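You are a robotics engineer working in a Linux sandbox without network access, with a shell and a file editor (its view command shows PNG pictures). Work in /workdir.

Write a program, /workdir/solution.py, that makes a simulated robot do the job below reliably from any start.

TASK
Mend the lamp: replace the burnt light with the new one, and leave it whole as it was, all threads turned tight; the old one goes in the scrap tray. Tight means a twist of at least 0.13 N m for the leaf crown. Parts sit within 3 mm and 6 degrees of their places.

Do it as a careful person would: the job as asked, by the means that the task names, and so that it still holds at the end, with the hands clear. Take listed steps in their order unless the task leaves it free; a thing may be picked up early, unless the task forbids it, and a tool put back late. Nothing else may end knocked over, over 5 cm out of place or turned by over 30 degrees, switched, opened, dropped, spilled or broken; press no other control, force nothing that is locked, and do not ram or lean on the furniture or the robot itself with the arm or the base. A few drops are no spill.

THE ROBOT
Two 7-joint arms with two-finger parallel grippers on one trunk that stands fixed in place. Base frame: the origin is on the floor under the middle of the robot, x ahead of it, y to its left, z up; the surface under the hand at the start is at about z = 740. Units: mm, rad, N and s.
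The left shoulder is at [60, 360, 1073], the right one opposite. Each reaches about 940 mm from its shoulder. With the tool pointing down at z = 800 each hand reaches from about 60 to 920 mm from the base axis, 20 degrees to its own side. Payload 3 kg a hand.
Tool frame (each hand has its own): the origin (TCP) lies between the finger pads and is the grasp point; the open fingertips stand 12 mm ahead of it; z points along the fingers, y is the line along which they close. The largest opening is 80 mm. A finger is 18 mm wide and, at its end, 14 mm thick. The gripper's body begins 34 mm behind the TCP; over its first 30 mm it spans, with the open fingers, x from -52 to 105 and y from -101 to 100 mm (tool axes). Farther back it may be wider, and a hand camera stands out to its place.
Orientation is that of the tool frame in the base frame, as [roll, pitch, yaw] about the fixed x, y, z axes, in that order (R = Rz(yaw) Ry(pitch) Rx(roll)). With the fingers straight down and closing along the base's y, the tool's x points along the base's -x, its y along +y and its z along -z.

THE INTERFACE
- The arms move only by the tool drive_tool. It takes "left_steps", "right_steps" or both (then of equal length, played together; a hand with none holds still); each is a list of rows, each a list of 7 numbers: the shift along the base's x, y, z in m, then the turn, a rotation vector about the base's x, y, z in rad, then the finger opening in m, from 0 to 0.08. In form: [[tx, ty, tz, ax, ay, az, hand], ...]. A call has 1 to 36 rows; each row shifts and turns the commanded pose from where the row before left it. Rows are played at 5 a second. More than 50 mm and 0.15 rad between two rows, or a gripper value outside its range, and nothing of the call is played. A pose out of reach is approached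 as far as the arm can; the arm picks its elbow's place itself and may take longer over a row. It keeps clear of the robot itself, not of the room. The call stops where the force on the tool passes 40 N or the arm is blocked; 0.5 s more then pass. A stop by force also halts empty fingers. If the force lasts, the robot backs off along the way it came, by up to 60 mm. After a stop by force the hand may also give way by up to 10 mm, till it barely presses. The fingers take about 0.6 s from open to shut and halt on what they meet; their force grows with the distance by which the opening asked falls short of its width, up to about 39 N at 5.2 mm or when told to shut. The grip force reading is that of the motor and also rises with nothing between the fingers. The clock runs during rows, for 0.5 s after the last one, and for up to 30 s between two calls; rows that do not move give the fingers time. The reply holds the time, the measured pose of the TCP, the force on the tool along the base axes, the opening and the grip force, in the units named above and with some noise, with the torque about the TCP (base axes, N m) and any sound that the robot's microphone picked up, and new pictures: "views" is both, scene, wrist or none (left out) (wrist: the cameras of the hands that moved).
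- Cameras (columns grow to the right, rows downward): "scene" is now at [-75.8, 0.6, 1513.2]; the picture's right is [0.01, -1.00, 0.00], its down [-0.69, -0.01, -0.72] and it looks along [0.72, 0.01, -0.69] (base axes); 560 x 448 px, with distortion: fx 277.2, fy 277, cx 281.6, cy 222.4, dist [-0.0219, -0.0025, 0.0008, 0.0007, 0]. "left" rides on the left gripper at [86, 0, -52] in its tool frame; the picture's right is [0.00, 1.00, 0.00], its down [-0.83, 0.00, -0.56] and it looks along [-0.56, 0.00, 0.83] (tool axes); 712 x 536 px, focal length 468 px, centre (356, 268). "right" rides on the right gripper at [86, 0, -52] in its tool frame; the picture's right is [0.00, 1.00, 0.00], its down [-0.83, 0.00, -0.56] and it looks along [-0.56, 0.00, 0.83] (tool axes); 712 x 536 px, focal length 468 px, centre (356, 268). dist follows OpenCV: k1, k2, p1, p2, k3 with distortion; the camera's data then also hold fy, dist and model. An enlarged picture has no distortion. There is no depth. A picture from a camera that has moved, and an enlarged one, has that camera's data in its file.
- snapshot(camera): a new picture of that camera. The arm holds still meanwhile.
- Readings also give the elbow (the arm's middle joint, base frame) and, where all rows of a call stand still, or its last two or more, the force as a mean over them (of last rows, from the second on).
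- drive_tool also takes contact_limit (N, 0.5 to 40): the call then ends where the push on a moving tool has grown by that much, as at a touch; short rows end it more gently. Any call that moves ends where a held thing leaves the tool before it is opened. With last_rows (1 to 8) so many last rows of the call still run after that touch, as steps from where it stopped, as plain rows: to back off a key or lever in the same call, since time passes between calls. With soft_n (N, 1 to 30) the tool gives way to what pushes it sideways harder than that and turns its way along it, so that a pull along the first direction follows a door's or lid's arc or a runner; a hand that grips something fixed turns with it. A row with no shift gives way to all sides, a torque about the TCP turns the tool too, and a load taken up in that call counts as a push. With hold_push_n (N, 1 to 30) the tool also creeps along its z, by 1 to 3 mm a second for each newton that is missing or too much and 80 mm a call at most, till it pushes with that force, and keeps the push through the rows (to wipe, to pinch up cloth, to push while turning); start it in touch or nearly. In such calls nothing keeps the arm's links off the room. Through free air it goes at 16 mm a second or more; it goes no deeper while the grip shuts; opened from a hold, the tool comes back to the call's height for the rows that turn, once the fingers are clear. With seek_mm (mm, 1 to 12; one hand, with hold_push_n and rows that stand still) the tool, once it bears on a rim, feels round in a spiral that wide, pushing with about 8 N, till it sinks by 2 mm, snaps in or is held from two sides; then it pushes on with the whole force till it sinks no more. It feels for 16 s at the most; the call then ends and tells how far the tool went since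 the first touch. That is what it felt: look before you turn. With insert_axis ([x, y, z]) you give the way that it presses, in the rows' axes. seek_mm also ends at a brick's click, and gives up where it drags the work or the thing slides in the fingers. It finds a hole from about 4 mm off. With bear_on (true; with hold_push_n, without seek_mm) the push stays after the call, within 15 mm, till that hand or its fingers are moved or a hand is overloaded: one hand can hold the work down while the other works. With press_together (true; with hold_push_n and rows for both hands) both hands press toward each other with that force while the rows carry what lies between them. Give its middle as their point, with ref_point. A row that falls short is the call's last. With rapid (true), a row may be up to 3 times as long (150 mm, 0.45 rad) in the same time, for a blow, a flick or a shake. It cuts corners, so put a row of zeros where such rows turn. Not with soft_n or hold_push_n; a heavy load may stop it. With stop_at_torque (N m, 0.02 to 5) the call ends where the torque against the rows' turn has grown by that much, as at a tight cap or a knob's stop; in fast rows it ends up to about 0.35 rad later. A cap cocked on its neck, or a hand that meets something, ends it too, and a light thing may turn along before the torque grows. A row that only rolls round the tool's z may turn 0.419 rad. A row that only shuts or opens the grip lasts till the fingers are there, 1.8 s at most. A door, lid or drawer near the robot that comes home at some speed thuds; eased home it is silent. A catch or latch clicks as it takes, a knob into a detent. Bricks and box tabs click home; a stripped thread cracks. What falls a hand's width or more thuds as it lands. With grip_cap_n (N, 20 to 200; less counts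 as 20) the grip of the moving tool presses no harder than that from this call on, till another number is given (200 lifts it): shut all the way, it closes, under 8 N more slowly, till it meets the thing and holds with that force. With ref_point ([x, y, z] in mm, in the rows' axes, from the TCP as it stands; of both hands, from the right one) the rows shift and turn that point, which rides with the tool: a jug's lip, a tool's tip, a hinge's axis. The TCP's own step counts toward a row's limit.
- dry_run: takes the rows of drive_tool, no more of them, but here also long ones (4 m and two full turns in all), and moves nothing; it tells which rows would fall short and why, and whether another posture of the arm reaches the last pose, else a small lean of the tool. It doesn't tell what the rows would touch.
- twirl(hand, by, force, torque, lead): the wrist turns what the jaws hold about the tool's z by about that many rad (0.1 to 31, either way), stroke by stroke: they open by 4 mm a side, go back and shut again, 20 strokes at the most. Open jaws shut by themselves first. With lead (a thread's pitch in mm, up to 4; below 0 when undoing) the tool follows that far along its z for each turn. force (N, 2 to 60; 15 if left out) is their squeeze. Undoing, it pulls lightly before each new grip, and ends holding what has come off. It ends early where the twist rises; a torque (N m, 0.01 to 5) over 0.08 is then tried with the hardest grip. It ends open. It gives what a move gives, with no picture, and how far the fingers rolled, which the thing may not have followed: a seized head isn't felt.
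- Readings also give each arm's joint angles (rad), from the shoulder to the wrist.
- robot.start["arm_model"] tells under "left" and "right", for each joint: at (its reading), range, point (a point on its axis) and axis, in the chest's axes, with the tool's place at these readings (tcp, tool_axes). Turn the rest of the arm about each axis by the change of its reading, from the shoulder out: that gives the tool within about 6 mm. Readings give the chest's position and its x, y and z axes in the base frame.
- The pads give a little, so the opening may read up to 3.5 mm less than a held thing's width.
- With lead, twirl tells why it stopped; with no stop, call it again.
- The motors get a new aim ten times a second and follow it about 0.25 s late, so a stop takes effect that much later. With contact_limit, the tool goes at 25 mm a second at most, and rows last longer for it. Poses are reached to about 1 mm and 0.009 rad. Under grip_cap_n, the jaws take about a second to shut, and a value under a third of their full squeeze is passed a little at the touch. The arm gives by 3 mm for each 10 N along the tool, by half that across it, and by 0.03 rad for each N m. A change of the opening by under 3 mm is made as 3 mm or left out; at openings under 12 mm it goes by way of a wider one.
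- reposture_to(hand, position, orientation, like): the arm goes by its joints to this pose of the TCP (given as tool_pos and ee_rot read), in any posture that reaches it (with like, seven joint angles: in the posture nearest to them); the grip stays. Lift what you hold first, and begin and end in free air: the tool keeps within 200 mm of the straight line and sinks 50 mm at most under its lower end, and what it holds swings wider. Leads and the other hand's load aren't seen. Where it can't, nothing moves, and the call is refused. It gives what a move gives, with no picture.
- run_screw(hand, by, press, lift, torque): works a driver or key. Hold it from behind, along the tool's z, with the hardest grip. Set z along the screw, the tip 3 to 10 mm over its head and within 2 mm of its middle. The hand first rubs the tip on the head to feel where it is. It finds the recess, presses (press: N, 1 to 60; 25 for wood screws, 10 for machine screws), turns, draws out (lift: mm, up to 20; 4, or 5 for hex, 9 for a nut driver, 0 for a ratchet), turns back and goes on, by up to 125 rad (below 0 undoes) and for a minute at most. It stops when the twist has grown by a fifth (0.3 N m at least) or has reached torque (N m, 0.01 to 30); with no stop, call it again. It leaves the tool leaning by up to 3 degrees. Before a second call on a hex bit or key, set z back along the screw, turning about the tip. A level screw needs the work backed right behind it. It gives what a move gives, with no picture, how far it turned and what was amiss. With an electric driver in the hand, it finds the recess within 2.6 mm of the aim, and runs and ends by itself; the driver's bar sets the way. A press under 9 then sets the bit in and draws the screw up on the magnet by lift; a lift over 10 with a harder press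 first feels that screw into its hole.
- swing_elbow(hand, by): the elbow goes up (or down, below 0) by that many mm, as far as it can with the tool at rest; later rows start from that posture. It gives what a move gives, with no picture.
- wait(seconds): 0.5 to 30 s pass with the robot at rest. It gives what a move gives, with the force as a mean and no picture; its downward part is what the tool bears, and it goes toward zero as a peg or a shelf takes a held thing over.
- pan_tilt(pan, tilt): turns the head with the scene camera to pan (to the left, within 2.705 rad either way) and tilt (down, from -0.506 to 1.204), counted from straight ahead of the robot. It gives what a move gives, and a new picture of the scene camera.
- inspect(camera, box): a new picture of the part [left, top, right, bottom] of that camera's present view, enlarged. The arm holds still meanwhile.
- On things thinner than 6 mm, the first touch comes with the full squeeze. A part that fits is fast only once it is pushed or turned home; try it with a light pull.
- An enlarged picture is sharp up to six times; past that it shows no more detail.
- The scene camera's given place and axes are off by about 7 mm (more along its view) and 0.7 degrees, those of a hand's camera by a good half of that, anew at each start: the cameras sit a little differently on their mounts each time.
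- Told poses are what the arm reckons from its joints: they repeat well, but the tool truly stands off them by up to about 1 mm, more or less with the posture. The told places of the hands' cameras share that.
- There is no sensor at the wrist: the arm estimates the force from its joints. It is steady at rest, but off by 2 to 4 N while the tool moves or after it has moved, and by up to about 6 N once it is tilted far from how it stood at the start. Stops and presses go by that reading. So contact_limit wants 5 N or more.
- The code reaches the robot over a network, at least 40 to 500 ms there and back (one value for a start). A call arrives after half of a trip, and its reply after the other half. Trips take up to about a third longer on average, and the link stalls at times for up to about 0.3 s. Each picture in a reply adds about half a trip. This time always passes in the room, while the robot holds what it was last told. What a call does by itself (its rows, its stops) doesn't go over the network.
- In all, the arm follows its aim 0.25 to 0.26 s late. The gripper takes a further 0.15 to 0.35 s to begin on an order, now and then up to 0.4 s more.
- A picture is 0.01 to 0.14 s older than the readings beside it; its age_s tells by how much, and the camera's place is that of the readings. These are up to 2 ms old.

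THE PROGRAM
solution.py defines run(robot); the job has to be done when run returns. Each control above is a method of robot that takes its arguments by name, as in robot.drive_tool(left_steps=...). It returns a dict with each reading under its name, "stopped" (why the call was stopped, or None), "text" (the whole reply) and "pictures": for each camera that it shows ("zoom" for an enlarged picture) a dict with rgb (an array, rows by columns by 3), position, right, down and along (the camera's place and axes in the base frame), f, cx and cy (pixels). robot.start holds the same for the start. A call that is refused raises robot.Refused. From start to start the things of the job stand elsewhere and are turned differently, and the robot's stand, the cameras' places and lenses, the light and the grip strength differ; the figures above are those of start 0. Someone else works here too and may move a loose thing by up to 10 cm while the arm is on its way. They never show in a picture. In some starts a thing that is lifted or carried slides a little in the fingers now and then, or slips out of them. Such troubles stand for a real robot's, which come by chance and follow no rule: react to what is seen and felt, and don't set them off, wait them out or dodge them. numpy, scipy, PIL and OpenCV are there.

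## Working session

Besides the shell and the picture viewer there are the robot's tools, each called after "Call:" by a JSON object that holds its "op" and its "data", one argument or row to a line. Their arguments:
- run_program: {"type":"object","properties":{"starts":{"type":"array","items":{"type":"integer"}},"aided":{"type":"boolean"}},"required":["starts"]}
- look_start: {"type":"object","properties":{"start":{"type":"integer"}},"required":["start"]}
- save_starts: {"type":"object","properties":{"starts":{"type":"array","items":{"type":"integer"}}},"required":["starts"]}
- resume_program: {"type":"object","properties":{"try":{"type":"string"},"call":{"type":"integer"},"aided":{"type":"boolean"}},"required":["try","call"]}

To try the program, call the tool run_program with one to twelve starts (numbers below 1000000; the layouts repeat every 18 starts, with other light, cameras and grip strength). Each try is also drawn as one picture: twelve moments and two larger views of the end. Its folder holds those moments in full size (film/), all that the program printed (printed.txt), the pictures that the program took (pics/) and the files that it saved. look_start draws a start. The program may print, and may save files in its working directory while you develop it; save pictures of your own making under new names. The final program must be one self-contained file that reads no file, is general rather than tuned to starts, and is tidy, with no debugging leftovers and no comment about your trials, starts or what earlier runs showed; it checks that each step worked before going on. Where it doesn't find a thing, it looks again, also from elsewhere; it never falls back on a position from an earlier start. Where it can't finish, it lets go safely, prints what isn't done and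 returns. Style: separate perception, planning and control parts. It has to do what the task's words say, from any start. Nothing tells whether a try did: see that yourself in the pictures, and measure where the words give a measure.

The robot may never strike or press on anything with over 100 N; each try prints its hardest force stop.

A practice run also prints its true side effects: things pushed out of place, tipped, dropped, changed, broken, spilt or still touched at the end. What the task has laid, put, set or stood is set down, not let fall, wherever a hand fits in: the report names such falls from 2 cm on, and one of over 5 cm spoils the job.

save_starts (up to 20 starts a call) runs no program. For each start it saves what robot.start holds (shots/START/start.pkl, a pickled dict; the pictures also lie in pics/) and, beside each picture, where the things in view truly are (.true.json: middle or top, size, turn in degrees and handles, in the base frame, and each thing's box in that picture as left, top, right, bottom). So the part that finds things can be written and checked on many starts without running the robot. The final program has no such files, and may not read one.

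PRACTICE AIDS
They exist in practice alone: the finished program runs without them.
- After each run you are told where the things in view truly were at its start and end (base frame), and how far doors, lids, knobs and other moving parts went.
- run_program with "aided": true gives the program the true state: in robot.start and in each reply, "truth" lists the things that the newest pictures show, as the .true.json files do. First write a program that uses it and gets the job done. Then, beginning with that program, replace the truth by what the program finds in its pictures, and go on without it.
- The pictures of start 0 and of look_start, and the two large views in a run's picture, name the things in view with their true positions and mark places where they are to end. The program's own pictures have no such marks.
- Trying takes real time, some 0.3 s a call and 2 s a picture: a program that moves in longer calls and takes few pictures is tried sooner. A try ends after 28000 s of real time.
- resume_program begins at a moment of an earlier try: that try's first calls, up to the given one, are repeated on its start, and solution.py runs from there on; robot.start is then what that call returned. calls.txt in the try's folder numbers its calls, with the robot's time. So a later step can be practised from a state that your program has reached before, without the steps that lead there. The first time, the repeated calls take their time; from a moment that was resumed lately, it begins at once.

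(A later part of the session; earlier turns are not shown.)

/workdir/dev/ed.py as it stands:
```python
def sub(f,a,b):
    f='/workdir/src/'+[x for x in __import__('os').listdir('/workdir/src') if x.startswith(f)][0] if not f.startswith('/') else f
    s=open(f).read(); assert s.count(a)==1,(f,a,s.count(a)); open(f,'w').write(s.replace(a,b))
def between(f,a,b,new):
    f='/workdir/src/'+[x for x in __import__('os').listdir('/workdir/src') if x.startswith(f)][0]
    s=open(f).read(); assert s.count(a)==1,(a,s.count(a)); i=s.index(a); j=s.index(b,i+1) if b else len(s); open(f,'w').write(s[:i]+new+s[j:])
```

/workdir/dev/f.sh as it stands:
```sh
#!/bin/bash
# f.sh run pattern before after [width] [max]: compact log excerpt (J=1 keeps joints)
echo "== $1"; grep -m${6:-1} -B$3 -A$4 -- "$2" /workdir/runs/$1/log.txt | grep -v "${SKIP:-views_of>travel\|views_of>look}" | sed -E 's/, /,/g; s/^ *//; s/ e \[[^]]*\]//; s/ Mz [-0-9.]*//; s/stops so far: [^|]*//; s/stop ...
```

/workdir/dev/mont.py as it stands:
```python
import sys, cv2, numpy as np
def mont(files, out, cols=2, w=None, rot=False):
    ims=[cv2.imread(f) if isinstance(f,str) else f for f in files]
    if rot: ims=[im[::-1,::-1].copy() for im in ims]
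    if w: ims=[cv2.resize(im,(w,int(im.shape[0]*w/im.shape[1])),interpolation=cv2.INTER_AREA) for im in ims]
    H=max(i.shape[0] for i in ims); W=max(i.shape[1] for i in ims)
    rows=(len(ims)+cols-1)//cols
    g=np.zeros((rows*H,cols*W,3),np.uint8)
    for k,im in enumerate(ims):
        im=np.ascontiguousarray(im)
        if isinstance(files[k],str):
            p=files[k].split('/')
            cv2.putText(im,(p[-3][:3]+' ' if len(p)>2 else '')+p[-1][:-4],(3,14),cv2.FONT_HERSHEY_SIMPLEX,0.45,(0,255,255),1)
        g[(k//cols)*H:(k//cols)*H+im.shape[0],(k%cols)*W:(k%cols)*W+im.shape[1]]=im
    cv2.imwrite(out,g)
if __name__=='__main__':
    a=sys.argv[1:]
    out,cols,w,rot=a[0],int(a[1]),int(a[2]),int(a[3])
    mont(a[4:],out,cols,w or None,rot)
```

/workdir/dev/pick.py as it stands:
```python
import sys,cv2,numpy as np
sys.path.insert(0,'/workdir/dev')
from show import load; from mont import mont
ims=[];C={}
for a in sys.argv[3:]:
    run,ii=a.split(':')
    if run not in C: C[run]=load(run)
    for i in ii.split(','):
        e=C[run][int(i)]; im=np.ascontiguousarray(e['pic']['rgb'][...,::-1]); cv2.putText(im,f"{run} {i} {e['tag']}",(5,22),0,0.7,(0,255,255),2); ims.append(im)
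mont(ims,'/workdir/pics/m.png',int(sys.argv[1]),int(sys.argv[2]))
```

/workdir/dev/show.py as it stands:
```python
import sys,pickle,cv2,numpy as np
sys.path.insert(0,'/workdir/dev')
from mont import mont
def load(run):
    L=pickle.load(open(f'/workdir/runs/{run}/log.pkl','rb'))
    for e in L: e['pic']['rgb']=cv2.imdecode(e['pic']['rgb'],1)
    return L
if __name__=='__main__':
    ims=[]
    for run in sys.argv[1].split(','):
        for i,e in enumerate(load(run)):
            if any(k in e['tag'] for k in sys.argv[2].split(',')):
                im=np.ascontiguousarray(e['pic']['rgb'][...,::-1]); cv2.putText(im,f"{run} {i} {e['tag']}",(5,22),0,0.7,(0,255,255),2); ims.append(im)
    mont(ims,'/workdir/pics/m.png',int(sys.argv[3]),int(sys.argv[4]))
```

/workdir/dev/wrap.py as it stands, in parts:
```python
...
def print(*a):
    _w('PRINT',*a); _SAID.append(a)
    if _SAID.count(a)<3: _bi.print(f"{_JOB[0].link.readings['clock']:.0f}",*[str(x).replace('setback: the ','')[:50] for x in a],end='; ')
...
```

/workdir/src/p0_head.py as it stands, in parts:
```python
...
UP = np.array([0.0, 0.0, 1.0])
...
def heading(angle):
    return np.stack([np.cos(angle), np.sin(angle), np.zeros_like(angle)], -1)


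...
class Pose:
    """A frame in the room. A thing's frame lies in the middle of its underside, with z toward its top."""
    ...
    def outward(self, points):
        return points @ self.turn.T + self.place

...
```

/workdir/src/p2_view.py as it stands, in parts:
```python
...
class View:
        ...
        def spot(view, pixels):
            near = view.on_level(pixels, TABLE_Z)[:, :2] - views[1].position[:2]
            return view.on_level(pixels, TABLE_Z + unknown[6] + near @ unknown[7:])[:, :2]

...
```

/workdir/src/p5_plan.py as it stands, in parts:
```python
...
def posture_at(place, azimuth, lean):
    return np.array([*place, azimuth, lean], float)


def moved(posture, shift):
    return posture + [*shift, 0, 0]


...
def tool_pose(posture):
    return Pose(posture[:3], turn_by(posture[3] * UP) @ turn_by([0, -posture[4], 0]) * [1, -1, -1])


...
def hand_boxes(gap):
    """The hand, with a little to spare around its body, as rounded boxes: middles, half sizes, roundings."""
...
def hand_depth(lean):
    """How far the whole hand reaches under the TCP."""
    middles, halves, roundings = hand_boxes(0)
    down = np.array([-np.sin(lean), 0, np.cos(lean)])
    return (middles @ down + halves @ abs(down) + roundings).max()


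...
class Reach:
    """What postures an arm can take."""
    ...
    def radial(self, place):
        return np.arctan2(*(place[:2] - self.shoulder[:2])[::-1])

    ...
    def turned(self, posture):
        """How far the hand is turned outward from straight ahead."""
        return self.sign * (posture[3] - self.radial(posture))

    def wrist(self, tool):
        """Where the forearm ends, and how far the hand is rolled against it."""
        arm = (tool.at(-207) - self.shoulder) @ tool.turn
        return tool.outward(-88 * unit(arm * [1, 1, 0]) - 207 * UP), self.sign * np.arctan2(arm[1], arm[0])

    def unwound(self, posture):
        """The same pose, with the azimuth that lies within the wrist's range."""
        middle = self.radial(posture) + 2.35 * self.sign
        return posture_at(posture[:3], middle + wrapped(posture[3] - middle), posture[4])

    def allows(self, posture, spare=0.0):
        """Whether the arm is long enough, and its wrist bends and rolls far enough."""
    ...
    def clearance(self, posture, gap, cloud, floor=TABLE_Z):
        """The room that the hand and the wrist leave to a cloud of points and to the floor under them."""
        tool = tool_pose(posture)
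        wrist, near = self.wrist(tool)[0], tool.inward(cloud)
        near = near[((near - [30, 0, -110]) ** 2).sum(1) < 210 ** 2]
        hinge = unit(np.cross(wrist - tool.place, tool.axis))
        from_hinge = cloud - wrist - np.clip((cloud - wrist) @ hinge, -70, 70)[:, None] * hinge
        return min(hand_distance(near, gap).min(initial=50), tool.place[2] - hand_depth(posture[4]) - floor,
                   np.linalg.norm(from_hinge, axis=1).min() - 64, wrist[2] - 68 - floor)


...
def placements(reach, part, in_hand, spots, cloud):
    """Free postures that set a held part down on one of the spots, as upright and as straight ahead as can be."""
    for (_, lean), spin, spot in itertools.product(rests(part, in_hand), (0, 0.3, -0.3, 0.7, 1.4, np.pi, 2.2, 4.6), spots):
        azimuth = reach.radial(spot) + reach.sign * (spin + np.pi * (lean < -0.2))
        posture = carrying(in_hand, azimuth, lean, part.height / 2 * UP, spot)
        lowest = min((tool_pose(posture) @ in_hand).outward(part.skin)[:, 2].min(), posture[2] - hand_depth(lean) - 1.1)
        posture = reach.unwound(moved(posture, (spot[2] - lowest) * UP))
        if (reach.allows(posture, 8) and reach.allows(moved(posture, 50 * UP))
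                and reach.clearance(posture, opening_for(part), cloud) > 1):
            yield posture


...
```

Call:
{"op": "run_program", "data": {
  "starts": [150,151,152,153,154,155,156,157,158,159,160,161],
  "aided": true
}}

```text
start 150: the program ran to its end; ended at 860 s after 485 calls; force stops 0; side effects: none; picture: runs/026_start150/film.png
truly, at the start (base frame, mm): citrine shade middle [635.0, 160.0, 804.0], turned -90.0 degrees; brass collar middle [635.0, 160.0, 842.0], turned -90.0 degrees; new light middle [523.0, 114.0, 748.0], turned 66.0 degrees; leaf crown middle [635.0, 160.0, 871.0], turned -90.0 degrees; scrap tray top [519.0, -16.0, 744.0], turned -107.0 degrees; scrap tray middle [519.0, -16.0, 751.0], turned -107.0 degrees; marble lamp foot middle [635.0, 160.0, 800.0], turned -90.0 degrees; pineapple lamp leaflet middle [904.0, 232.0, 873.0], turned -87.0 degrees
truly, at the end (base frame, mm): citrine shade middle [635.0, 158.0, 804.0], turned 122.0 degrees; brass collar middle [635.0, 159.0, 842.0], turned 11.0 degrees; leaf crown middle [635.0, 160.0, 871.0], turned 14.0 degrees; burnt light middle [519.0, -16.0, 752.0], turned 4.0 degrees; scrap tray top [519.0, -16.0, 744.0], turned -107.0 degrees
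449 DROP citrine shade [618.0, 199.0, 933.0]; 577 brass collar has moved; 600 DROP brass collar [634.0, 161.0, 950.0]; 854 done: the lamp is mended;

start 151: the program ran to its end; ended at 2046 s after 1169 calls; force stops 0; side effects: pine shade on the floor; picture: runs/026_start151/film.png
truly, at the start (base frame, mm): citrine shade middle [685.0, 10.0, 804.0], turned -90.0 degrees; brass collar middle [685.0, 10.0, 842.0], turned -90.0 degrees; new light middle [596.0, 124.0, 748.0], turned -78.0 degrees; leaf crown middle [685.0, 10.0, 871.0], turned -90.0 degrees; scrap tray top [675.0, -240.0, 744.0], turned -90.0 degrees; scrap tray middle [675.0, -240.0, 751.0], turned -90.0 degrees; marble lamp foot middle [685.0, 10.0, 800.0], turned -90.0 degrees
truly, at the end (base frame, mm): frosted diffuser middle [686.0, 9.0, 798.0], turned -90.0 degrees; citrine shade middle [624.0, 849.0, 28.0], turned -114.0 degrees; brass collar middle [514.0, 20.0, 747.0], turned -97.0 degrees; leaf crown middle [561.0, -100.0, 762.0], turned 135.0 degrees; burnt light middle [676.0, -233.0, 752.0], turned -80.0 degrees; scrap tray top [675.0, -241.0, 744.0], turned -90.0 degrees
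347 DROP new light [653.0, 49.0, 901.0]; 527 DROP citrine shade [652.0, 28.0, 944.0]; 694 citrine shade isn't to be seen; 867 citrine shade isn't to be seen; 2039 not done: put on the citrine shade; put on the brass collar;;

start 152: the program ran to its end; ended at 755 s after 424 calls; force stops 0; side effects: none; picture: runs/026_start152/film.png
truly, at the start (base frame, mm): citrine shade middle [635.0, 160.0, 804.0], turned -90.0 degrees; brass collar middle [635.0, 160.0, 842.0], turned -90.0 degrees; new light middle [675.0, 40.0, 748.0], turned -130.0 degrees; leaf crown middle [635.0, 160.0, 871.0], turned -90.0 degrees; scrap tray top [598.0, -68.0, 744.0], turned 178.0 degrees; marble lamp foot middle [635.0, 160.0, 800.0], turned -90.0 degrees; scrap tray middle [598.0, -68.0, 751.0], turned 178.0 degrees
truly, at the end (base frame, mm): citrine shade middle [635.0, 160.0, 804.0], turned -92.0 degrees; brass collar middle [636.0, 160.0, 842.0], turned -90.0 degrees; leaf crown middle [635.0, 160.0, 871.0], turned 21.0 degrees; burnt light middle [598.0, -58.0, 752.0], turned 92.0 degrees; scrap tray top [598.0, -68.0, 744.0], turned 178.0 degrees
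381 DROP frosted diffuser [633.0, 223.0, 923.0]; 463 DROP frosted diffuser [633.0, 196.0, 939.0]; 750 done: the lamp is mended;

start 153: the program ran to its end; ended at 1144 s after 896 calls; force stops 0; side effects: none; picture: runs/026_start153/film.png
truly, at the start (base frame, mm): citrine shade middle [735.0, 110.0, 804.0], turned -90.0 degrees; brass collar middle [735.0, 110.0, 842.0], turned -90.0 degrees; new light middle [821.0, 6.0, 748.0], turned -62.0 degrees; leaf crown middle [735.0, 110.0, 871.0], turned -90.0 degrees; scrap tray top [704.0, -53.0, 744.0], turned -88.0 degrees; marble lamp foot middle [735.0, 110.0, 800.0], turned -90.0 degrees; scrap tray middle [704.0, -53.0, 751.0], turned -88.0 degrees
truly, at the end (base frame, mm): frosted diffuser middle [701.0, 514.0, 757.0], turned -57.0 degrees; citrine shade middle [609.0, 305.0, 776.0], turned -81.0 degrees; brass collar middle [730.0, 284.0, 747.0], turned -77.0 degrees; new light middle [735.0, 111.0, 776.0], turned -58.0 degrees; leaf crown middle [586.0, 188.0, 762.0], turned 150.0 degrees; burnt light middle [705.0, -52.0, 752.0], turned -19.0 degrees; scrap tray top [704.0, -53.0, 744.0], turned -88.0 degrees
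205 frosted diffuser slipped out of the hand; 428 frosted diffuser slipped out of the hand; 537 frosted diffuser can't be held the right way up; 625 frosted diffuser can't be held the right way up; 1135 not done: put on the frosted diffuser; put on the citrine sh;

start 154: the program ran to its end; ended at 747 s after 408 calls; force stops 0; side effects: none; picture: runs/026_start154/film.png
truly, at the start (base frame, mm): citrine shade middle [785.0, 160.0, 804.0], turned -90.0 degrees; brass collar middle [785.0, 160.0, 842.0], turned -90.0 degrees; new light middle [835.0, 42.0, 748.0], turned -44.0 degrees; leaf crown middle [785.0, 160.0, 871.0], turned -90.0 degrees; scrap tray top [676.0, -25.0, 744.0], turned -130.0 degrees; scrap tray middle [676.0, -25.0, 751.0], turned -130.0 degrees
truly, at the end (base frame, mm): citrine shade middle [786.0, 159.0, 804.0], turned 170.0 degrees; brass collar middle [785.0, 159.0, 842.0], turned -90.0 degrees; leaf crown middle [785.0, 160.0, 871.0], turned 100.0 degrees; burnt light middle [677.0, -26.0, 752.0], turned -25.0 degrees; scrap tray top [676.0, -25.0, 744.0], turned -130.0 degrees
132 DROP leaf crown [698.0, 210.0, 879.0]; 240 DROP citrine shade [782.0, 264.0, 950.0]; 742 done: the lamp is mended;

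start 155: the program ran to its end; ended at 2647 s after 1241 calls; force stops 0; side effects: pine diffuser on the floor; picture: runs/026_start155/film.png
truly, at the start (base frame, mm): citrine shade middle [785.0, 10.0, 804.0], turned -90.0 degrees; brass collar middle [785.0, 10.0, 842.0], turned -90.0 degrees; new light middle [654.0, -220.0, 748.0], turned -146.0 degrees; leaf crown middle [785.0, 10.0, 871.0], turned -90.0 degrees; scrap tray top [807.0, -127.0, 744.0], turned -109.0 degrees; marble lamp foot middle [785.0, 10.0, 800.0], turned -90.0 degrees
truly, at the end (base frame, mm): frosted diffuser middle [474.0, -53.0, 17.0], turned 162.0 degrees; citrine shade middle [755.0, 189.0, 776.0], turned -78.0 degrees; brass collar middle [635.0, -75.0, 747.0], turned -101.0 degrees; new light middle [785.0, 11.0, 776.0], turned 136.0 degrees; leaf crown middle [659.0, 117.0, 762.0], turned 152.0 degrees; burnt light middle [795.0, -131.0, 752.0], turned -35.0 degrees; scrap tray top [807.0, -127.0, 744.0], turned -109.0 degrees
394 new light isn't where it was; 432 DROP new light [736.0, -70.0, 910.0]; 644 DROP frosted diffuser [780.0, 11.0, 932.0]; 853 frosted diffuser isn't to be seen; 1056 frosted diffuser isn't to be seen; 2641 not done: put on the frosted diffuser; put on the citrine sh;

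start 156: the program ran to its end; ended at 696 s after 394 calls; force stops 0; side effects: none; picture: runs/026_start156/film.png
truly, at the start (base frame, mm): citrine shade middle [735.0, 60.0, 804.0], turned -90.0 degrees; brass collar middle [735.0, 60.0, 842.0], turned -90.0 degrees; new light middle [714.0, -68.0, 748.0], turned -120.0 degrees; leaf crown middle [735.0, 60.0, 871.0], turned -90.0 degrees; scrap tray top [669.0, -157.0, 744.0], turned -1.0 degrees; scrap tray middle [669.0, -157.0, 751.0], turned -1.0 degrees; marble lamp foot middle [735.0, 60.0, 800.0], turned -90.0 degrees
truly, at the end (base frame, mm): citrine shade middle [735.0, 59.0, 804.0], turned -93.0 degrees; brass collar middle [735.0, 59.0, 842.0], turned -89.0 degrees; leaf crown middle [735.0, 60.0, 871.0], turned 17.0 degrees; burnt light middle [669.0, -158.0, 752.0], turned -26.0 degrees; scrap tray top [669.0, -157.0, 744.0], turned -1.0 degrees
164 DROP brass collar [585.0, -27.0, 866.0]; 690 done: the lamp is mended;

start 157: the program ran to its end; ended at 290 s after 206 calls; force stops 0; side effects: pine crown is still touched; picture: runs/026_start157/film.png
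truly, at the start (base frame, mm): citrine shade middle [635.0, 160.0, 804.0], turned -90.0 degrees; brass collar middle [635.0, 160.0, 842.0], turned -90.0 degrees; new light middle [687.0, 60.0, 748.0], turned 112.0 degrees; leaf crown middle [635.0, 160.0, 871.0], turned -90.0 degrees; scrap tray top [508.0, 22.0, 744.0], turned 142.0 degrees; scrap tray middle [508.0, 22.0, 751.0], turned 142.0 degrees; marble lamp foot middle [635.0, 160.0, 800.0], turned -90.0 degrees
truly, at the end (base frame, mm): citrine shade middle [635.0, 159.0, 804.0], turned -90.0 degrees; brass collar middle [635.0, 159.0, 842.0], turned -90.0 degrees; new light middle [687.0, 60.0, 748.0], turned 112.0 degrees; leaf crown middle [402.0, 504.0, 1086.0], turned 39.0 degrees; scrap tray top [508.0, 22.0, 744.0], turned 142.0 degrees
165 DROP leaf crown [618.0, 195.0, 900.0]; 223 setback: stopped in row 2 (left hand): the arm was; 228 setback: stopped in row 2 (left hand): the arm was; 232 setback: stopped in row 2 (left hand): the arm was; 243 setback: stopped in row 3 (left hand): the arm was; 249 setback: stopped in row 4 (left hand): the arm was; 255 setback: stopped in row 3 (left hand): the arm was; 268 setback: stopped in row 4 (left hand): the arm was; 268 not done: take off the leaf crown; take off the brass collar;

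start 158: the program ran to its end; ended at 594 s after 272 calls; force stops 0; side effects: none; picture: runs/026_start158/film.png
truly, at the start (base frame, mm): citrine shade middle [785.0, 60.0, 804.0], turned -90.0 degrees; brass collar middle [785.0, 60.0, 842.0], turned -90.0 degrees; new light middle [659.0, -77.0, 748.0], turned 96.0 degrees; leaf crown middle [785.0, 60.0, 871.0], turned -90.0 degrees; scrap tray top [775.0, -190.0, 744.0], turned -90.0 degrees; scrap tray middle [775.0, -190.0, 751.0], turned -90.0 degrees
truly, at the end (base frame, mm): frosted diffuser middle [760.0, 215.0, 757.0], turned -14.0 degrees; citrine shade middle [779.0, 286.0, 776.0], turned -74.0 degrees; brass collar middle [610.0, 69.0, 747.0], turned -95.0 degrees; new light middle [659.0, -77.0, 748.0], turned 96.0 degrees; leaf crown middle [704.0, 203.0, 753.0], turned -106.0 degrees; burnt light middle [785.0, 59.0, 776.0], turned -90.0 degrees; scrap tray top [775.0, -190.0, 744.0], turned -90.0 degrees
150 DROP leaf crown [687.0, 180.0, 900.0]; 292 DROP frosted diffuser [726.0, 171.0, 902.0]; 307 setback: no hand gets at the frosted diffuser; 340 setback: no hand gets at the frosted diffuser; 568 not done: take off the frosted diffuser; put the burnt light;

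start 159: the program ran to its end; ended at 829 s after 486 calls; force stops 0; side effects: none; picture: runs/026_start159/film.png
truly, at the start (base frame, mm): citrine shade middle [785.0, 160.0, 804.0], turned -90.0 degrees; brass collar middle [785.0, 160.0, 842.0], turned -90.0 degrees; new light middle [656.0, 30.0, 748.0], turned 108.0 degrees; leaf crown middle [785.0, 160.0, 871.0], turned -90.0 degrees; scrap tray top [824.0, -50.0, 744.0], turned 124.0 degrees; scrap tray middle [824.0, -50.0, 751.0], turned 124.0 degrees
truly, at the end (base frame, mm): citrine shade middle [784.0, 160.0, 804.0], turned -148.0 degrees; brass collar middle [785.0, 160.0, 842.0], turned 98.0 degrees; leaf crown middle [785.0, 160.0, 871.0], turned 19.0 degrees; burnt light middle [823.0, -51.0, 752.0], turned -22.0 degrees; scrap tray top [825.0, -50.0, 744.0], turned 124.0 degrees
187 DROP citrine shade [604.0, 268.0, 859.0]; 243 left hand finds no free way; 249 left hand finds no free way; 536 DROP brass collar [755.0, 170.0, 900.0]; 590 brass collar isn't where it was; 824 done: the lamp is mended;

start 160: the program ran to its end; ended at 708 s after 439 calls; force stops 0; side effects: none; picture: runs/026_start160/film.png
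truly, at the start (base frame, mm): citrine shade middle [785.0, 160.0, 804.0], turned -90.0 degrees; brass collar middle [785.0, 160.0, 842.0], turned -90.0 degrees; new light middle [664.0, 30.0, 748.0], turned -27.0 degrees; leaf crown middle [785.0, 160.0, 871.0], turned -90.0 degrees; scrap tray top [775.0, -90.0, 744.0], turned -90.0 degrees; scrap tray middle [775.0, -90.0, 751.0], turned -90.0 degrees
truly, at the end (base frame, mm): citrine shade middle [785.0, 159.0, 804.0], turned -94.0 degrees; brass collar middle [785.0, 159.0, 842.0], turned -91.0 degrees; leaf crown middle [785.0, 160.0, 871.0], turned 21.0 degrees; burnt light middle [777.0, -91.0, 752.0], turned -26.0 degrees; scrap tray top [775.0, -90.0, 744.0], turned -90.0 degrees
180 DROP citrine shade [584.0, 284.0, 840.0]; 271 DROP frosted diffuser [776.0, 374.0, 853.0]; 703 done: the lamp is mended;

start 161: the program ran to its end; ended at 611 s after 315 calls; force stops 0; side effects: none; picture: runs/026_start161/film.png
truly, at the start (base frame, mm): citrine shade middle [685.0, 110.0, 804.0], turned -90.0 degrees; brass collar middle [685.0, 110.0, 842.0], turned -90.0 degrees; new light middle [667.0, -126.0, 748.0], turned -78.0 degrees; leaf crown middle [685.0, 110.0, 871.0], turned -90.0 degrees; scrap tray top [750.0, -18.0, 744.0], turned -11.0 degrees; marble lamp foot middle [685.0, 110.0, 800.0], turned -90.0 degrees
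truly, at the end (base frame, mm): frosted diffuser middle [1010.0, -340.0, 757.0], turned -36.0 degrees; citrine shade middle [634.0, 284.0, 776.0], turned -77.0 degrees; brass collar middle [538.0, 188.0, 747.0], turned -88.0 degrees; new light middle [666.0, -143.0, 748.0], turned -72.0 degrees; leaf crown middle [754.0, 260.0, 762.0], turned 157.0 degrees; burnt light middle [685.0, 109.0, 776.0], turned -90.0 degrees; scrap tray top [750.0, -18.0, 744.0], turned -11.0 degrees
214 DROP frosted diffuser [584.0, -26.0, 922.0]; 371 setback: no hand gets at the frosted diffuser; 400 setback: no hand gets at the frosted diffuser; 590 not done: take off the frosted diffuser; put the burnt light;
```

```bash
cd /workdir && J=1 dev/f.sh 026_start157 'the arm was' 14 14 200
```

```text
== 026_start157
#123 204 l close_in>set_opening [551.8,372.2,878.1] 0.03 0.625 F [-3.6,-1.3,-0.1] g 44.1  Q [-0.044,0.243,0.021,2.737,0.009,-0.463,-3.145]
#125 208 l close_in>travel [627.1,283.2,808.0] 1.7 -0.496 F [0.1,0.9,0.8] g 44.1  Q [0.686,0.648,-0.668,2.07,1.278,0.913,-2.323]
#126 PIC 20 take_off>pick>close_in>look
SEE find_again leaf crown [629.2,266.5,753.1] tilt 88.9  ERR [-0.5,1.8] z 736.0 tilt 89 ag [0.76] 0.1s
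#127 209 l pick>close_in [627.2,285.3,806.8] 1.7 -0.496 F [0.3,0.8,1.6] g 44.1  Q [0.681,0.649,-0.668,2.068,1.278,0.913,-2.327]
#128 212 l close_in>feel [627.5,285.0,757.7] 1.7 -0.496 F [1.1,-1.1,-1.1] g 44.1  Q [0.635,0.766,-0.609,2.018,1.374,0.899,-2.4]
#129 213 l close_in>centre [626.4,285.0,757.5] 1.7 -0.496 F [0.9,-1.3,-0.8] g 44.1  Q [0.635,0.764,-0.609,2.021,1.374,0.897,-2.402]
#130 215 l grasp>set_opening [626.4,285.0,757.6] 1.7 -0.496 F [0.6,-1.3,-0.7] g 25.4  Q [0.635,0.764,-0.609,2.021,1.374,0.897,-2.402]
#131 PIC 21 take_off>pick>look_in_hand>look
SEE pose_in_hand leaf crown [628.6,266.2,753.1] tilt 88.9  ERR [-1.3,2.5] z 736.0 tilt 89 ag [0.45] 0.2s
#132 217 l carry>lift [626.6,285.2,801.7] 1.7 -0.496 F [0.7,0.4,-1.5] g 25.4  Q [0.688,0.665,-0.672,2.066,1.297,0.916,-2.339]
#134 221 l carry>travel [631.3,329.1,800.3] 0.65 0.958 F [-4.2,-1.1,1.6] g 25.4  Q [1.225,1.131,-0.838,2.316,0.726,-0.328,-2.367]
#135 PIC 22 take_off>park>carry>look_in_hand>look
SEE pose_in_hand leaf crown [632.8,329.2,777.3] tilt 8.9  ERR [0.5,-0.5] z 778.0 tilt 5 ag [0.61] 0.2s
#137 223 l set_down>travel [629.9,329.9,781.2] 0.65 1.009 F [-2.5,-1.9,3.2] g 25.4 the left forearm leant on something,up to 88 N | | row 2: the arm was blockedQ [1.251,1.243,-0.827,2.281,0.775,-0.342
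PRINT setback: row 2: the arm was blocked
#138 225 l carry>lift [629.7,330.0,808.3] 0.65 1.009 F [-4.1,-2.1,0.8] g 25.4 the left forearm leant on something,up to 5 N | 
#140 226 l carry>travel [629.7,330.1,803.5] 0.65 1.009 F [-4.1,-2.4,1.9] g 25.4 
#141 PIC 23 take_off>park>carry>look_in_hand>look
SEE pose_in_hand leaf crown [632.2,331.2,780.2] tilt 5.6  ERR [-0.1,-0.4] z 782.0 tilt 2 ag [0.56] 0.1s
#143 228 l set_down>travel [630.0,329.6,782.1] 0.65 1.012 F [-3.8,-1.6,2.2] g 25.4 the left forearm leant on something,up to 49 N | | row 2: the arm was blockedQ [1.26,1.248,-0.836,2.286,0.759,-0.339,
PRINT setback: row 2: the arm was blocked
#144 229 l carry>lift [629.8,330.2,808.8] 0.65 1.009 F [-4.5,-1.8,1.0] g 25.4 
#146 231 l carry>travel [629.9,330.1,804.1] 0.65 1.011 F [-3.6,-0.6,1.6] g 25.4 
#147 PIC 24 take_off>park>carry>look_in_hand>look
SEE pose_in_hand leaf crown [632.6,331.3,780.7] tilt 5.4  ERR [0.2,0.6] z 783.0 tilt 2 ag [0.57] 0.1s
#149 232 l set_down>travel [628.9,330.1,780.7] 0.65 1.007 F [-4.3,-1.2,1.8] g 25.4 the left forearm leant on something,up to 136 N | | row 2: the arm was blocked (forearm on something outside)Q [1.258
PRINT setback: row 2: the arm was blocked (forearm on something outside)
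#150 234 l carry>lift [629.2,329.2,809.9] 0.65 1.007 F [-4.3,-1.2,1.2] g 25.4 
```

```bash
cd /workdir && dev/f.sh 026_start153 "can't be held" 58 0 135 | grep -v "PIC\|set_opening\|>ease"
```

```text
== 026_start153
#334 480 l close_in>feel [725.9,410.4,760.3] 0.07 0.7 F [1.7,0.3,-0.4] g 52.6 
#335 481 l close_in>centre [725.9,410.6,760.2] 0.07 0.7 F [1.8,0.4,-0.4] g 52.6 
SEE pose_in_hand frosted diffuser [723.8,410.4,756.7] tilt 89.4  ERR [0.3,-0.3] z 733.0 tilt 90 ag [0.84] 0.4s
#338 485 l carry>lift [725.3,410.9,805.2] 0.07 0.7 F [1.4,0.2,0.1] g 33.9 
#340 486 l carry>travel [726.1,402.3,800.4] 0.06 0.689 F [1.0,0.5,1.3] g 33.9 
SEE pose_in_hand frosted diffuser [723.8,402.0,796.6] tilt 89.8  ERR [0.2,-0.9] z 773.0 tilt 91 ag [0.85] 0.4s
#343 488 l set_down>travel [725.8,402.0,774.7] 0.06 0.689 F [1.9,0.3,0.4] g 33.9 
#344 491 l set_down>feel [726.9,402.2,760.2] 0.06 0.693 F [2.3,-0.1,0.6] g 33.9 row 11: TOUCHQ [0.305,0.965,-0.541,1.948,-0.649,-0.524,
#345 492 l set_down>feel [726.8,402.4,760.1] 0.06 0.693 F [2.5,0.2,1.5] g 33.9 row 3: TOUCHQ [0.305,0.965,-0.541,1.948,-0.651,-0.524,-2
#348 496 l park>set_down [725.7,401.8,809.6] 0.06 0.689 F [2.1,0.1,0.6] g 52.9 
SEE find_again frosted diffuser [723.9,400.2,757.2] tilt 89.7  ERR [0.3,-0.6] z 733.0 tilt 90 ag [0.85] 0.1s
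#351 498 l close_in>travel [726.0,400.7,810.7] 0.07 0.7 F [0.7,0.7,1.6] g 52.9 
SEE find_again frosted diffuser [723.7,400.1,757.3] tilt 89.3  ERR [0.1,-0.6] z 733.0 tilt 90 ag [0.85] 0.1s
#353 499 l pick>close_in [725.9,400.6,810.6] 0.07 0.7 F [0.8,0.7,1.7] g 52.9 
#354 501 l close_in>feel [725.6,400.1,760.2] 0.07 0.7 F [1.5,0.5,0.5] g 52.9 
SEE pose_in_hand frosted diffuser [724.3,400.0,757.3] tilt 89.3  ERR [0.7,-0.8] z 733.0 tilt 90 ag [0.8] 0.4s
#357 505 l carry>lift [725.5,399.9,804.8] 0.07 0.698 F [1.4,1.4,0.2] g 33.7 
#359 506 l carry>travel [724.9,401.7,799.6] 0.06 0.69 F [0.9,1.2,0.4] g 33.7 
SEE pose_in_hand frosted diffuser [722.8,401.2,796.1] tilt 89.8  ERR [0.3,-0.5] z 772.0 tilt 91 ag [0.84] 0.4s
#362 508 l set_down>travel [726.2,401.3,774.7] 0.06 0.691 F [-0.2,0.2,0.5] g 33.7 
#363 511 l set_down>feel [725.6,401.3,760.2] 0.06 0.696 F [0.9,0.5,1.7] g 33.7 row 10: TOUCHQ [0.323,0.976,-0.562,1.948,-0.656,-0.538,-
#364 512 l set_down>feel [726.0,402.7,760.1] 0.06 0.693 F [1.8,0.5,1.1] g 33.7 row 3: TOUCHQ [0.318,0.974,-0.559,1.944,-0.665,-0.534,-2
#367 516 l park>set_down [725.7,401.8,809.8] 0.06 0.688 F [1.0,0.3,0.2] g 52.8 
SEE find_again frosted diffuser [724.0,410.7,756.8] tilt 89.3  ERR [0.3,-0.4] z 736.0 tilt 90 ag [0.84] 0.1s
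#370 518 l close_in>travel [725.9,410.5,810.7] 0.09 0.703 F [1.1,-1.5,1.1] g 52.8 
SEE find_again frosted diffuser [723.7,410.6,757.0] tilt 89.5  ERR [0.1,-0.6] z 736.0 tilt 90 ag [0.85] 0.1s
#372 519 l pick>close_in [725.9,410.9,810.8] 0.09 0.703 F [0.9,-1.2,1.0] g 52.8 
#373 521 l close_in>feel [725.9,410.2,760.5] 0.09 0.703 F [1.7,0.2,0.5] g 52.8 
#374 522 l close_in>centre [725.9,411.2,760.5] 0.09 0.703 F [2.1,0.1,0.8] g 52.8 
SEE pose_in_hand frosted diffuser [724.0,410.6,757.0] tilt 89.5  ERR [0.4,-0.6] z 736.0 tilt 90 ag [0.82] 0.4s
#377 526 l carry>lift [725.6,410.9,805.1] 0.09 0.701 F [0.5,1.0,-0.3] g 33.9 
#379 528 l carry>travel [725.7,402.5,800.9] 0.07 0.693 F [0.3,0.3,0.3] g 33.9 
SEE pose_in_hand frosted diffuser [723.7,401.4,797.0] tilt 89.9  ERR [0.1,-0.6] z 776.0 tilt 91 ag [0.85] 0.4s
#382 529 l set_down>travel [725.8,403.4,775.4] 0.07 0.695 F [1.4,0.1,1.1] g 33.9 
#383 532 l set_down>feel [726.0,403.3,760.5] 0.07 0.695 F [1.6,1.1,1.3] g 33.9 row 11: TOUCHQ [0.333,0.981,-0.579,1.943,-0.672,-0.539,-
#384 533 l set_down>feel [726.1,403.5,760.3] 0.07 0.698 F [1.5,0.4,1.3] g 33.9 row 3: TOUCHQ [0.337,0.986,-0.585,1.944,-0.663,-0.546,-2
#387 537 l park>set_down [725.4,403.4,810.0] 0.07 0.693 F [1.1,1.1,0.6] g 52.9 
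SEE find_again frosted diffuser [724.1,403.0,756.9] tilt 89.4  ERR [0.5,-1.0] z 736.0 tilt 90 ag [0.84] 0.1s
PRINT setback: the frosted diffuser can't be held the right way up
```

```bash
cd /workdir && ls runs/026_start157/film; grep -n "no hand gets" -B3 -m1 runs/026_start158/log.txt | cut -c1-150; grep "leant\|ram" runs/0[2]*/log.txt | grep -v 026_start157 | cut -c1-200 | head; python - <<'E'
import re,glob,numpy as np
for f in sorted(glob.glob('/workdir/runs/02[2-6]*/log.txt')):
    E=[]
    for l in open(f):
        m=re.search(r'Q (\[.*?\]) (\[.*?\])',l)
        if m: E.append((eval(m[2])[2],l.split()[3],l.split()[2]))
    print(f.split('/')[3].replace('_start',':'),round(min(E)[0]),end=' | ')
E
grep "#137 " runs/026_start157/log.txt | sed 's/.*Q//'
```

```text
00_0s.png
01_17s.png
02_46s.png
03_67s.png
04_84s.png
05_100s.png
06_126s.png
07_147s.png
08_175s.png
09_208s.png
10_260s.png
11_290s.png
185-#182 307 l views_of>travel [695.3, 291.6, 837.1] -0.11 0.62 e [-0.2, -0.3, -0.6] F [0.0, -0.8, -0.7] Mz 0.31 g 29.9  Q [0.248, 0.604, -0.239, 2.18
186-#183 PIC 33 locate>seek>views_of>look
187-     SEE find_part frosted diffuser [752.3, 185.6, 757.8] tilt 90.1  ERR [-0.2, 0.1] z 733.0 tilt 90 ag [0.8] 14.4s
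188:PRINT setback: no hand gets at the frosted diffuser
022:100 1061 | 022:101 1024 | 022:102 1125 | 022:103 1156 | 022:104 1134 | 022:105 1058 | 022:106 1084 | 022:107 1084 | 022:108 1073 | 022:109 1086 | 022:110 1101 | 022:111 1067 | 023:13 1109 | 023:14 1125 | 023:15 1106 | 023:16 1059 | 023:17 1051 | 023:18 1071 | 023:19 1098 | 023:20 1044 | 023:21 1075 | 023:22 1044 | 023:23 1052 | 023:24 1134 | 024:20 1092 | 024:22 1063 | 024:40 1060 | 024:41 1055 | 024:42 1151 | 024:43 1061 | 024:44 1071 | 024:45 1175 | 024:46 1055 | 024:48 1079 | 024:49 1043 | 024:50 1128 | 025:126 1059 | 025:127 1116 | 025:129 1055 | 025:130 1042 | 025:131 1102 | 025:133 1072 | 025:137 1027 | 025:138 1094 | 025:139 1168 | 025:140 1095 | 025:141 1045 | 025:143 1085 | 026:150 1157 | 026:151 1076 | 026:152 1046 | 026:153 1094 | 026:154 1039 | 026:155 1017 | 026:156 1120 | 026:157 1115 | 026:158 1151 | 026:159 1033 | 026:160 1034 | 026:161 1088 |  [1.251, 1.243, -0.827, 2.281, 0.775, -0.342, -2.318] [217.0, 77.9, 1122.1]
```

View /workdir/runs/026_start157/film.png

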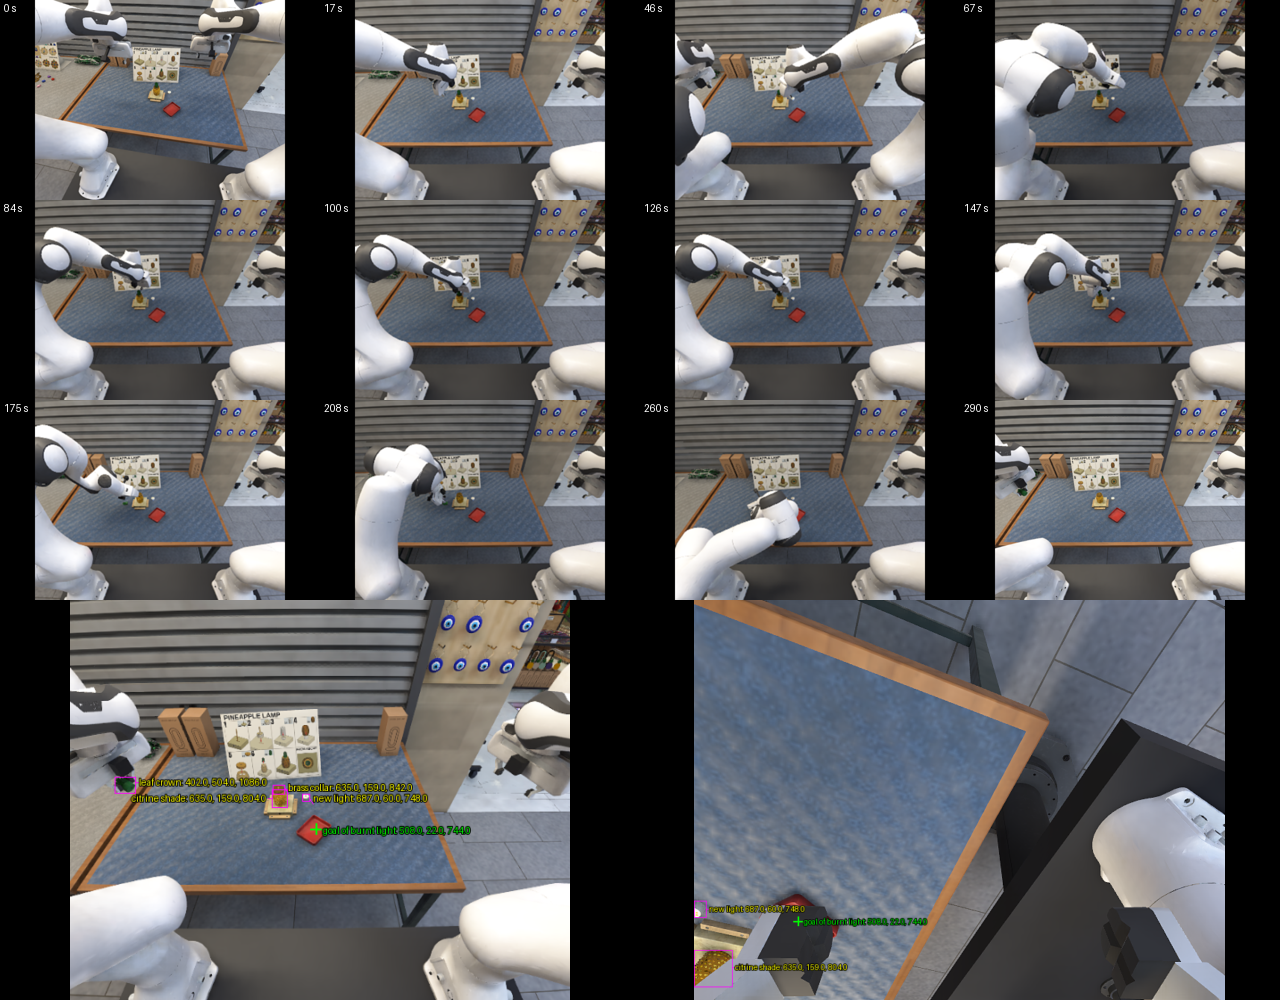

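```bash
cd /workdir && cat > dev/t_wrist.py <<'E'
from lib import *
import re
M=pickle.load(open(sorted(glob.glob('shots/*/start.pkl'))[0],'rb'))['arm_model']
def fk(side,q):
    m=M[side]; J=m['joints'] if 'joints' in m else m; T=Pose(np.zeros(3)); out=[]
    for j,a in zip(J,q):
        p,ax=T.outward(np.array(j['point'],float)),T.turn@np.array(j['axis'],float); out.append((p+[0,0,1073],ax)); T=T.turned((a-j['at'])*ax,p)
    return out
rows=[]
for f in sorted(glob.glob(f'runs/{sys.argv[1]}/log.txt')):
    for l in open(f):
        m=re.match(r'#(\d+) \d+ (\w) (\S+) (\[.*?\]) (\S+) (\S+) .*Q (\[.*?\]) (\[.*?\])',l)
        if m and eval(m[4])[2]<830 and abs(float(m[6]))>0.5:
            side={'l':'left','r':'right'}[m[2]]; o=fk(side,eval(m[7])); p6,h=o[5]; p5,a5=o[4]; w=p5+a5*((p6-p5)@a5)
            post=posture_at(eval(m[4]),float(m[5]),float(m[6])); mw=Reach(side).wrist(tool_pose(post))[0]
            rows.append((f.split('/')[1],m[1],m[2],m[3],post,w,h,a5,mw,'leant' in l))
if __name__=='__main__':
  for r in [r for r in rows if r[-1]][:3]: print('LEANT',*r[:-1])
  for sgn in (1,-1):
    low=lambda r: (r[5]+sgn*100*r[6])[2]
    print('side',sgn); seen=set()
    for r in sorted(rows,key=low):
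        if r[0] not in seen and len(seen)<9: seen.add(r[0]); print('  ',round(low(r)),*r[:5],'wz',round(r[5][2]),'model',round(r[8][2]),'hz',r[6][2].round(2),r[-1])
E
python dev/t_wrist.py '02[1-6]*'
```

```text
Traceback (most recent call last):
  File "/workdir/dev/t_wrist.py", line 14, in <module>
    side={'l':'left','r':'right'}[m[2]]; o=fk(side,eval(m[7])); p6,h=o[5]; p5,a5=o[4]; w=p5+a5*((p6-p5)@a5)
                                           ~~^^^^^^^^^^^^^^^^^
  File "/workdir/dev/t_wrist.py", line 7, in fk
    p,ax=T.outward(np.array(j['point'],float)),T.turn@np.array(j['axis'],float); out.append((p+[0,0,1073],ax)); T=T.turned((a-j['at'])*ax,p)
                            ~^^^^^^^^^
TypeError: string indices must be integers, not 'str'
```

```bash
cd /workdir && python - <<'E'
import pickle,glob
M=pickle.load(open(sorted(glob.glob('shots/*/start.pkl'))[0],'rb'))['arm_model']; print(M['left'])
E
```

```text
{'at': [0.09687, -0.51958, 0.12933, 2.42723, 0.06807, 1.23098, 0.18692], 'range': [[-2.86234, 2.86234], [-1.72788, 1.72788], [-2.86234, 2.86234], [0.10472, 3.03687], [-2.86234, 2.86234], [-0.57596, 3.12414], [-3.64774, 2.07694]], 'point': [[60.0, 360.0, 0.0], [60.0, 360.0, 0.0], [-96.2, 375.2, 274.3], [-26.5, 357.7, 314.9], [355.2, 280.0, 264.5], [355.2, 280.0, 264.5], [441.6, 263.6, 157.5]], 'axis': [[0.0, 0.0, -1.0], [0.0967, 0.9953, 0.0], [0.4942, -0.048, -0.868], [0.2073, 0.9762, 0.064], [-0.9265, 0.1749, 0.3333], [0.1855, 0.9827, 0.0], [-0.0001, 0.0, 1.0]], 'slides': [False, False, False, False, False, False, False], 'tcp': [441.7, 263.6, 57.5], 'tool_axes': [[-1.0, -0.0003, -0.0001], [-0.0003, 1.0, 0.0], [0.0001, 0.0, -1.0]]}
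```

```bash
cd /workdir && sed -i "s/J=m\['joints'\] if 'joints' in m else m;/J=[dict(at=a,point=p,axis=x) for a,p,x in zip(m['at'],m['point'],m['axis'])];/" dev/t_wrist.py && python dev/t_wrist.py '02[1-6]*'
```

```text
LEANT 026_start157 137 l set_down>travel [629.9  329.9  781.2    0.65   1.01] [426.1  255.3  840.27] [-0.1   0.78  0.62] [-0.39 -0.6   0.7 ] [438.74 295.03 894.49]
LEANT 026_start157 138 l carry>lift [629.7  330.   808.3    0.65   1.01] [426.07 254.2  866.68] [-0.12  0.79  0.61] [-0.4  -0.6   0.69] [436.19 293.41 916.97]
LEANT 026_start157 143 l set_down>travel [630.   329.6  782.1    0.65   1.01] [425.75 256.31 841.95] [-0.09  0.77  0.63] [-0.39 -0.61  0.69] [438.66 294.58 895.04]
side 1
   823 026_start150 188 r pull_light>bear_down [657.3   93.9  780.7    0.67   0.82] wz 882 model 857 hz -0.59 False
   824 023_start24 208 r pull_light>bear_down [581.2  170.3  781.6    0.81   0.82] wz 881 model 857 hz -0.57 False
   825 025_start140 167 r pull_light>bear_down [795.9  -10.8  781.     0.5    0.82] wz 888 model 858 hz -0.63 False
   825 023_start18 250 r pull_light>bear_down [680.8  218.8  781.9    0.83   0.82] wz 877 model 860 hz -0.52 False
   826 022_start108 167 r pull_light>bear_down [681.5  220.2  782.6    0.83   0.82] wz 877 model 860 hz -0.51 False
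   826 021_start6 186 r pull_light>bear_down [580.   169.9  781.8    0.82   0.82] wz 883 model 859 hz -0.57 False
   826 026_start153 188 r pull_light>bear_down [750.3   41.3  780.6    0.55   0.82] wz 892 model 857 hz -0.66 False
   827 024_start44 275 r pull_light>rise_off [579.3  169.5  781.6    0.82   0.81] wz 882 model 860 hz -0.55 False
   829 021_start9 248 r close_in>centre [873.2    0.7  761.3    0.41   0.79] wz 845 model 844 hz -0.15 False
side -1
   778 024_start40 261 l set_down>feel [650.3   42.9  759.2    0.21   0.96] wz 857 model 872 hz 0.79 False
   778 026_start157 149 l set_down>travel [628.9  330.1  780.7    0.65   1.01] wz 843 model 894 hz 0.64 True
   781 024_start43 126 l set_down>feel [ 558.2  -123.3   761.7    -0.06    0.95] wz 856 model 874 hz 0.75 False
   792 021_start9 295 l close_in>feel [ 592.3  -156.6   758.7     0.02    0.9 ] wz 867 model 877 hz 0.75 False
   806 023_start16 198 l set_down>feel [607.   352.5  800.4    0.69   1.  ] wz 881 model 913 hz 0.76 False
   817 026_start155 272 l close_in>centre [ 552.9  -165.5   757.9    -0.81    0.8 ] wz 843 model 839 hz 0.27 False
   817 024_start42 124 l carry>travel [607.4  329.6  800.     0.65   0.93] wz 885 model 917 hz 0.68 False
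   819 025_start140 193 l release>set_opening [ 560.   -145.7   758.1    -0.79    0.77] wz 882 model 846 hz 0.63 False
   819 021_start5 171 l set_down>feel [702.9  281.5  800.7    0.59   0.96] wz 898 model 909 hz 0.79 False
```

```bash
cd /workdir/dev && python - <<'E'
from ed import *
sub('p5','''    """How far the whole hand reaches under the TCP."""
    middles, halves, roundings = hand_boxes(0)
    down = np.array([-np.sin(lean), 0, np.cos(lean)])
    return (middles @ down + halves @ abs(down) + roundings).max()''','''    """How far the hand reaches under the TCP, or else the wrist, however the forearm is rolled."""
    middles, halves, roundings = hand_boxes(0)
    down = np.array([-np.sin(lean), 0, np.cos(lean)])
    return max(*(middles @ down + halves @ abs(down) + roundings), abs(down) @ (141, 0, -207) + 50)''')
sub('p5','''                   np.linalg.norm(from_hinge, axis=1).min() - 64, wrist[2] - 68 - floor)''','''                   np.linalg.norm(from_hinge, axis=1).min() - 64)''')
sub('p5','''    """Free postures that set a held part down on one of the spots, as upright and as straight ahead as can be."""
''','''    """Free postures that set a held part down on one of the spots, as upright and as straight ahead as can be.

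    It is never laid with its top away from the arm, as no grip would right it from there.
    """
''')
sub('p5','''        lowest = min((tool_pose(posture) @ in_hand).outward(part.skin)[:, 2].min(), posture[2] - hand_depth(lean) - 1.1)
        posture = reach.unwound(moved(posture, (spot[2] - lowest) * UP))
        if (reach.allows(posture, 8) and reach.allows(moved(posture, 50 * UP))
''','''        pose = tool_pose(posture) @ in_hand
        lowest = min(pose.outward(part.skin)[:, 2].min(), posture[2] - hand_depth(lean) - 1.1)
        posture = reach.unwound(moved(posture, (spot[2] - lowest) * UP))
        if (pose.axis @ heading(reach.radial(spot)) < 0.4 and reach.allows(posture, 8) and reach.allows(moved(posture, 50 * UP))
''')
E
cd /workdir; ls dev; python dev/pick.py 2 600 026_start158:32,33
```

```text
a1.py
a2.py
build.sh
drops.py
e1.py
e2.py
e3.py
e4.py
e5.py
e6.py
e7.py
e8.py
ed.py
f.sh
faketray.py
forces.py
joints.py
lg.sh
lib.py
lying.py
mk_seek.py
mont.py
mounts.pkl
pick.py
rod.pkl
seek.pkl
show.py
slides.py
stats.py
t_cal.py
t_cal2.py
t_cal3.py
t_col.py
t_collar.py
t_cov.py
t_cr.py
t_dim.py
t_feel.py
t_find.py
t_foot.py
t_hand.py
t_lamp.py
t_map.py
t_map2.py
t_pair.py
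t_plan.py
t_prof.py
t_pull.py
t_rod.py
t_rod2.py
t_seek.py
t_sh.py
t_sh2.py
t_sh3.py
t_sh4.py
t_sh5.py
t_thr.py
t_way.py
t_wrist.py
t_x.py
v5.py
worlds.pkl
wrap.py
x1.py
x2.py
x3.py
x4.py
xlib.py
```

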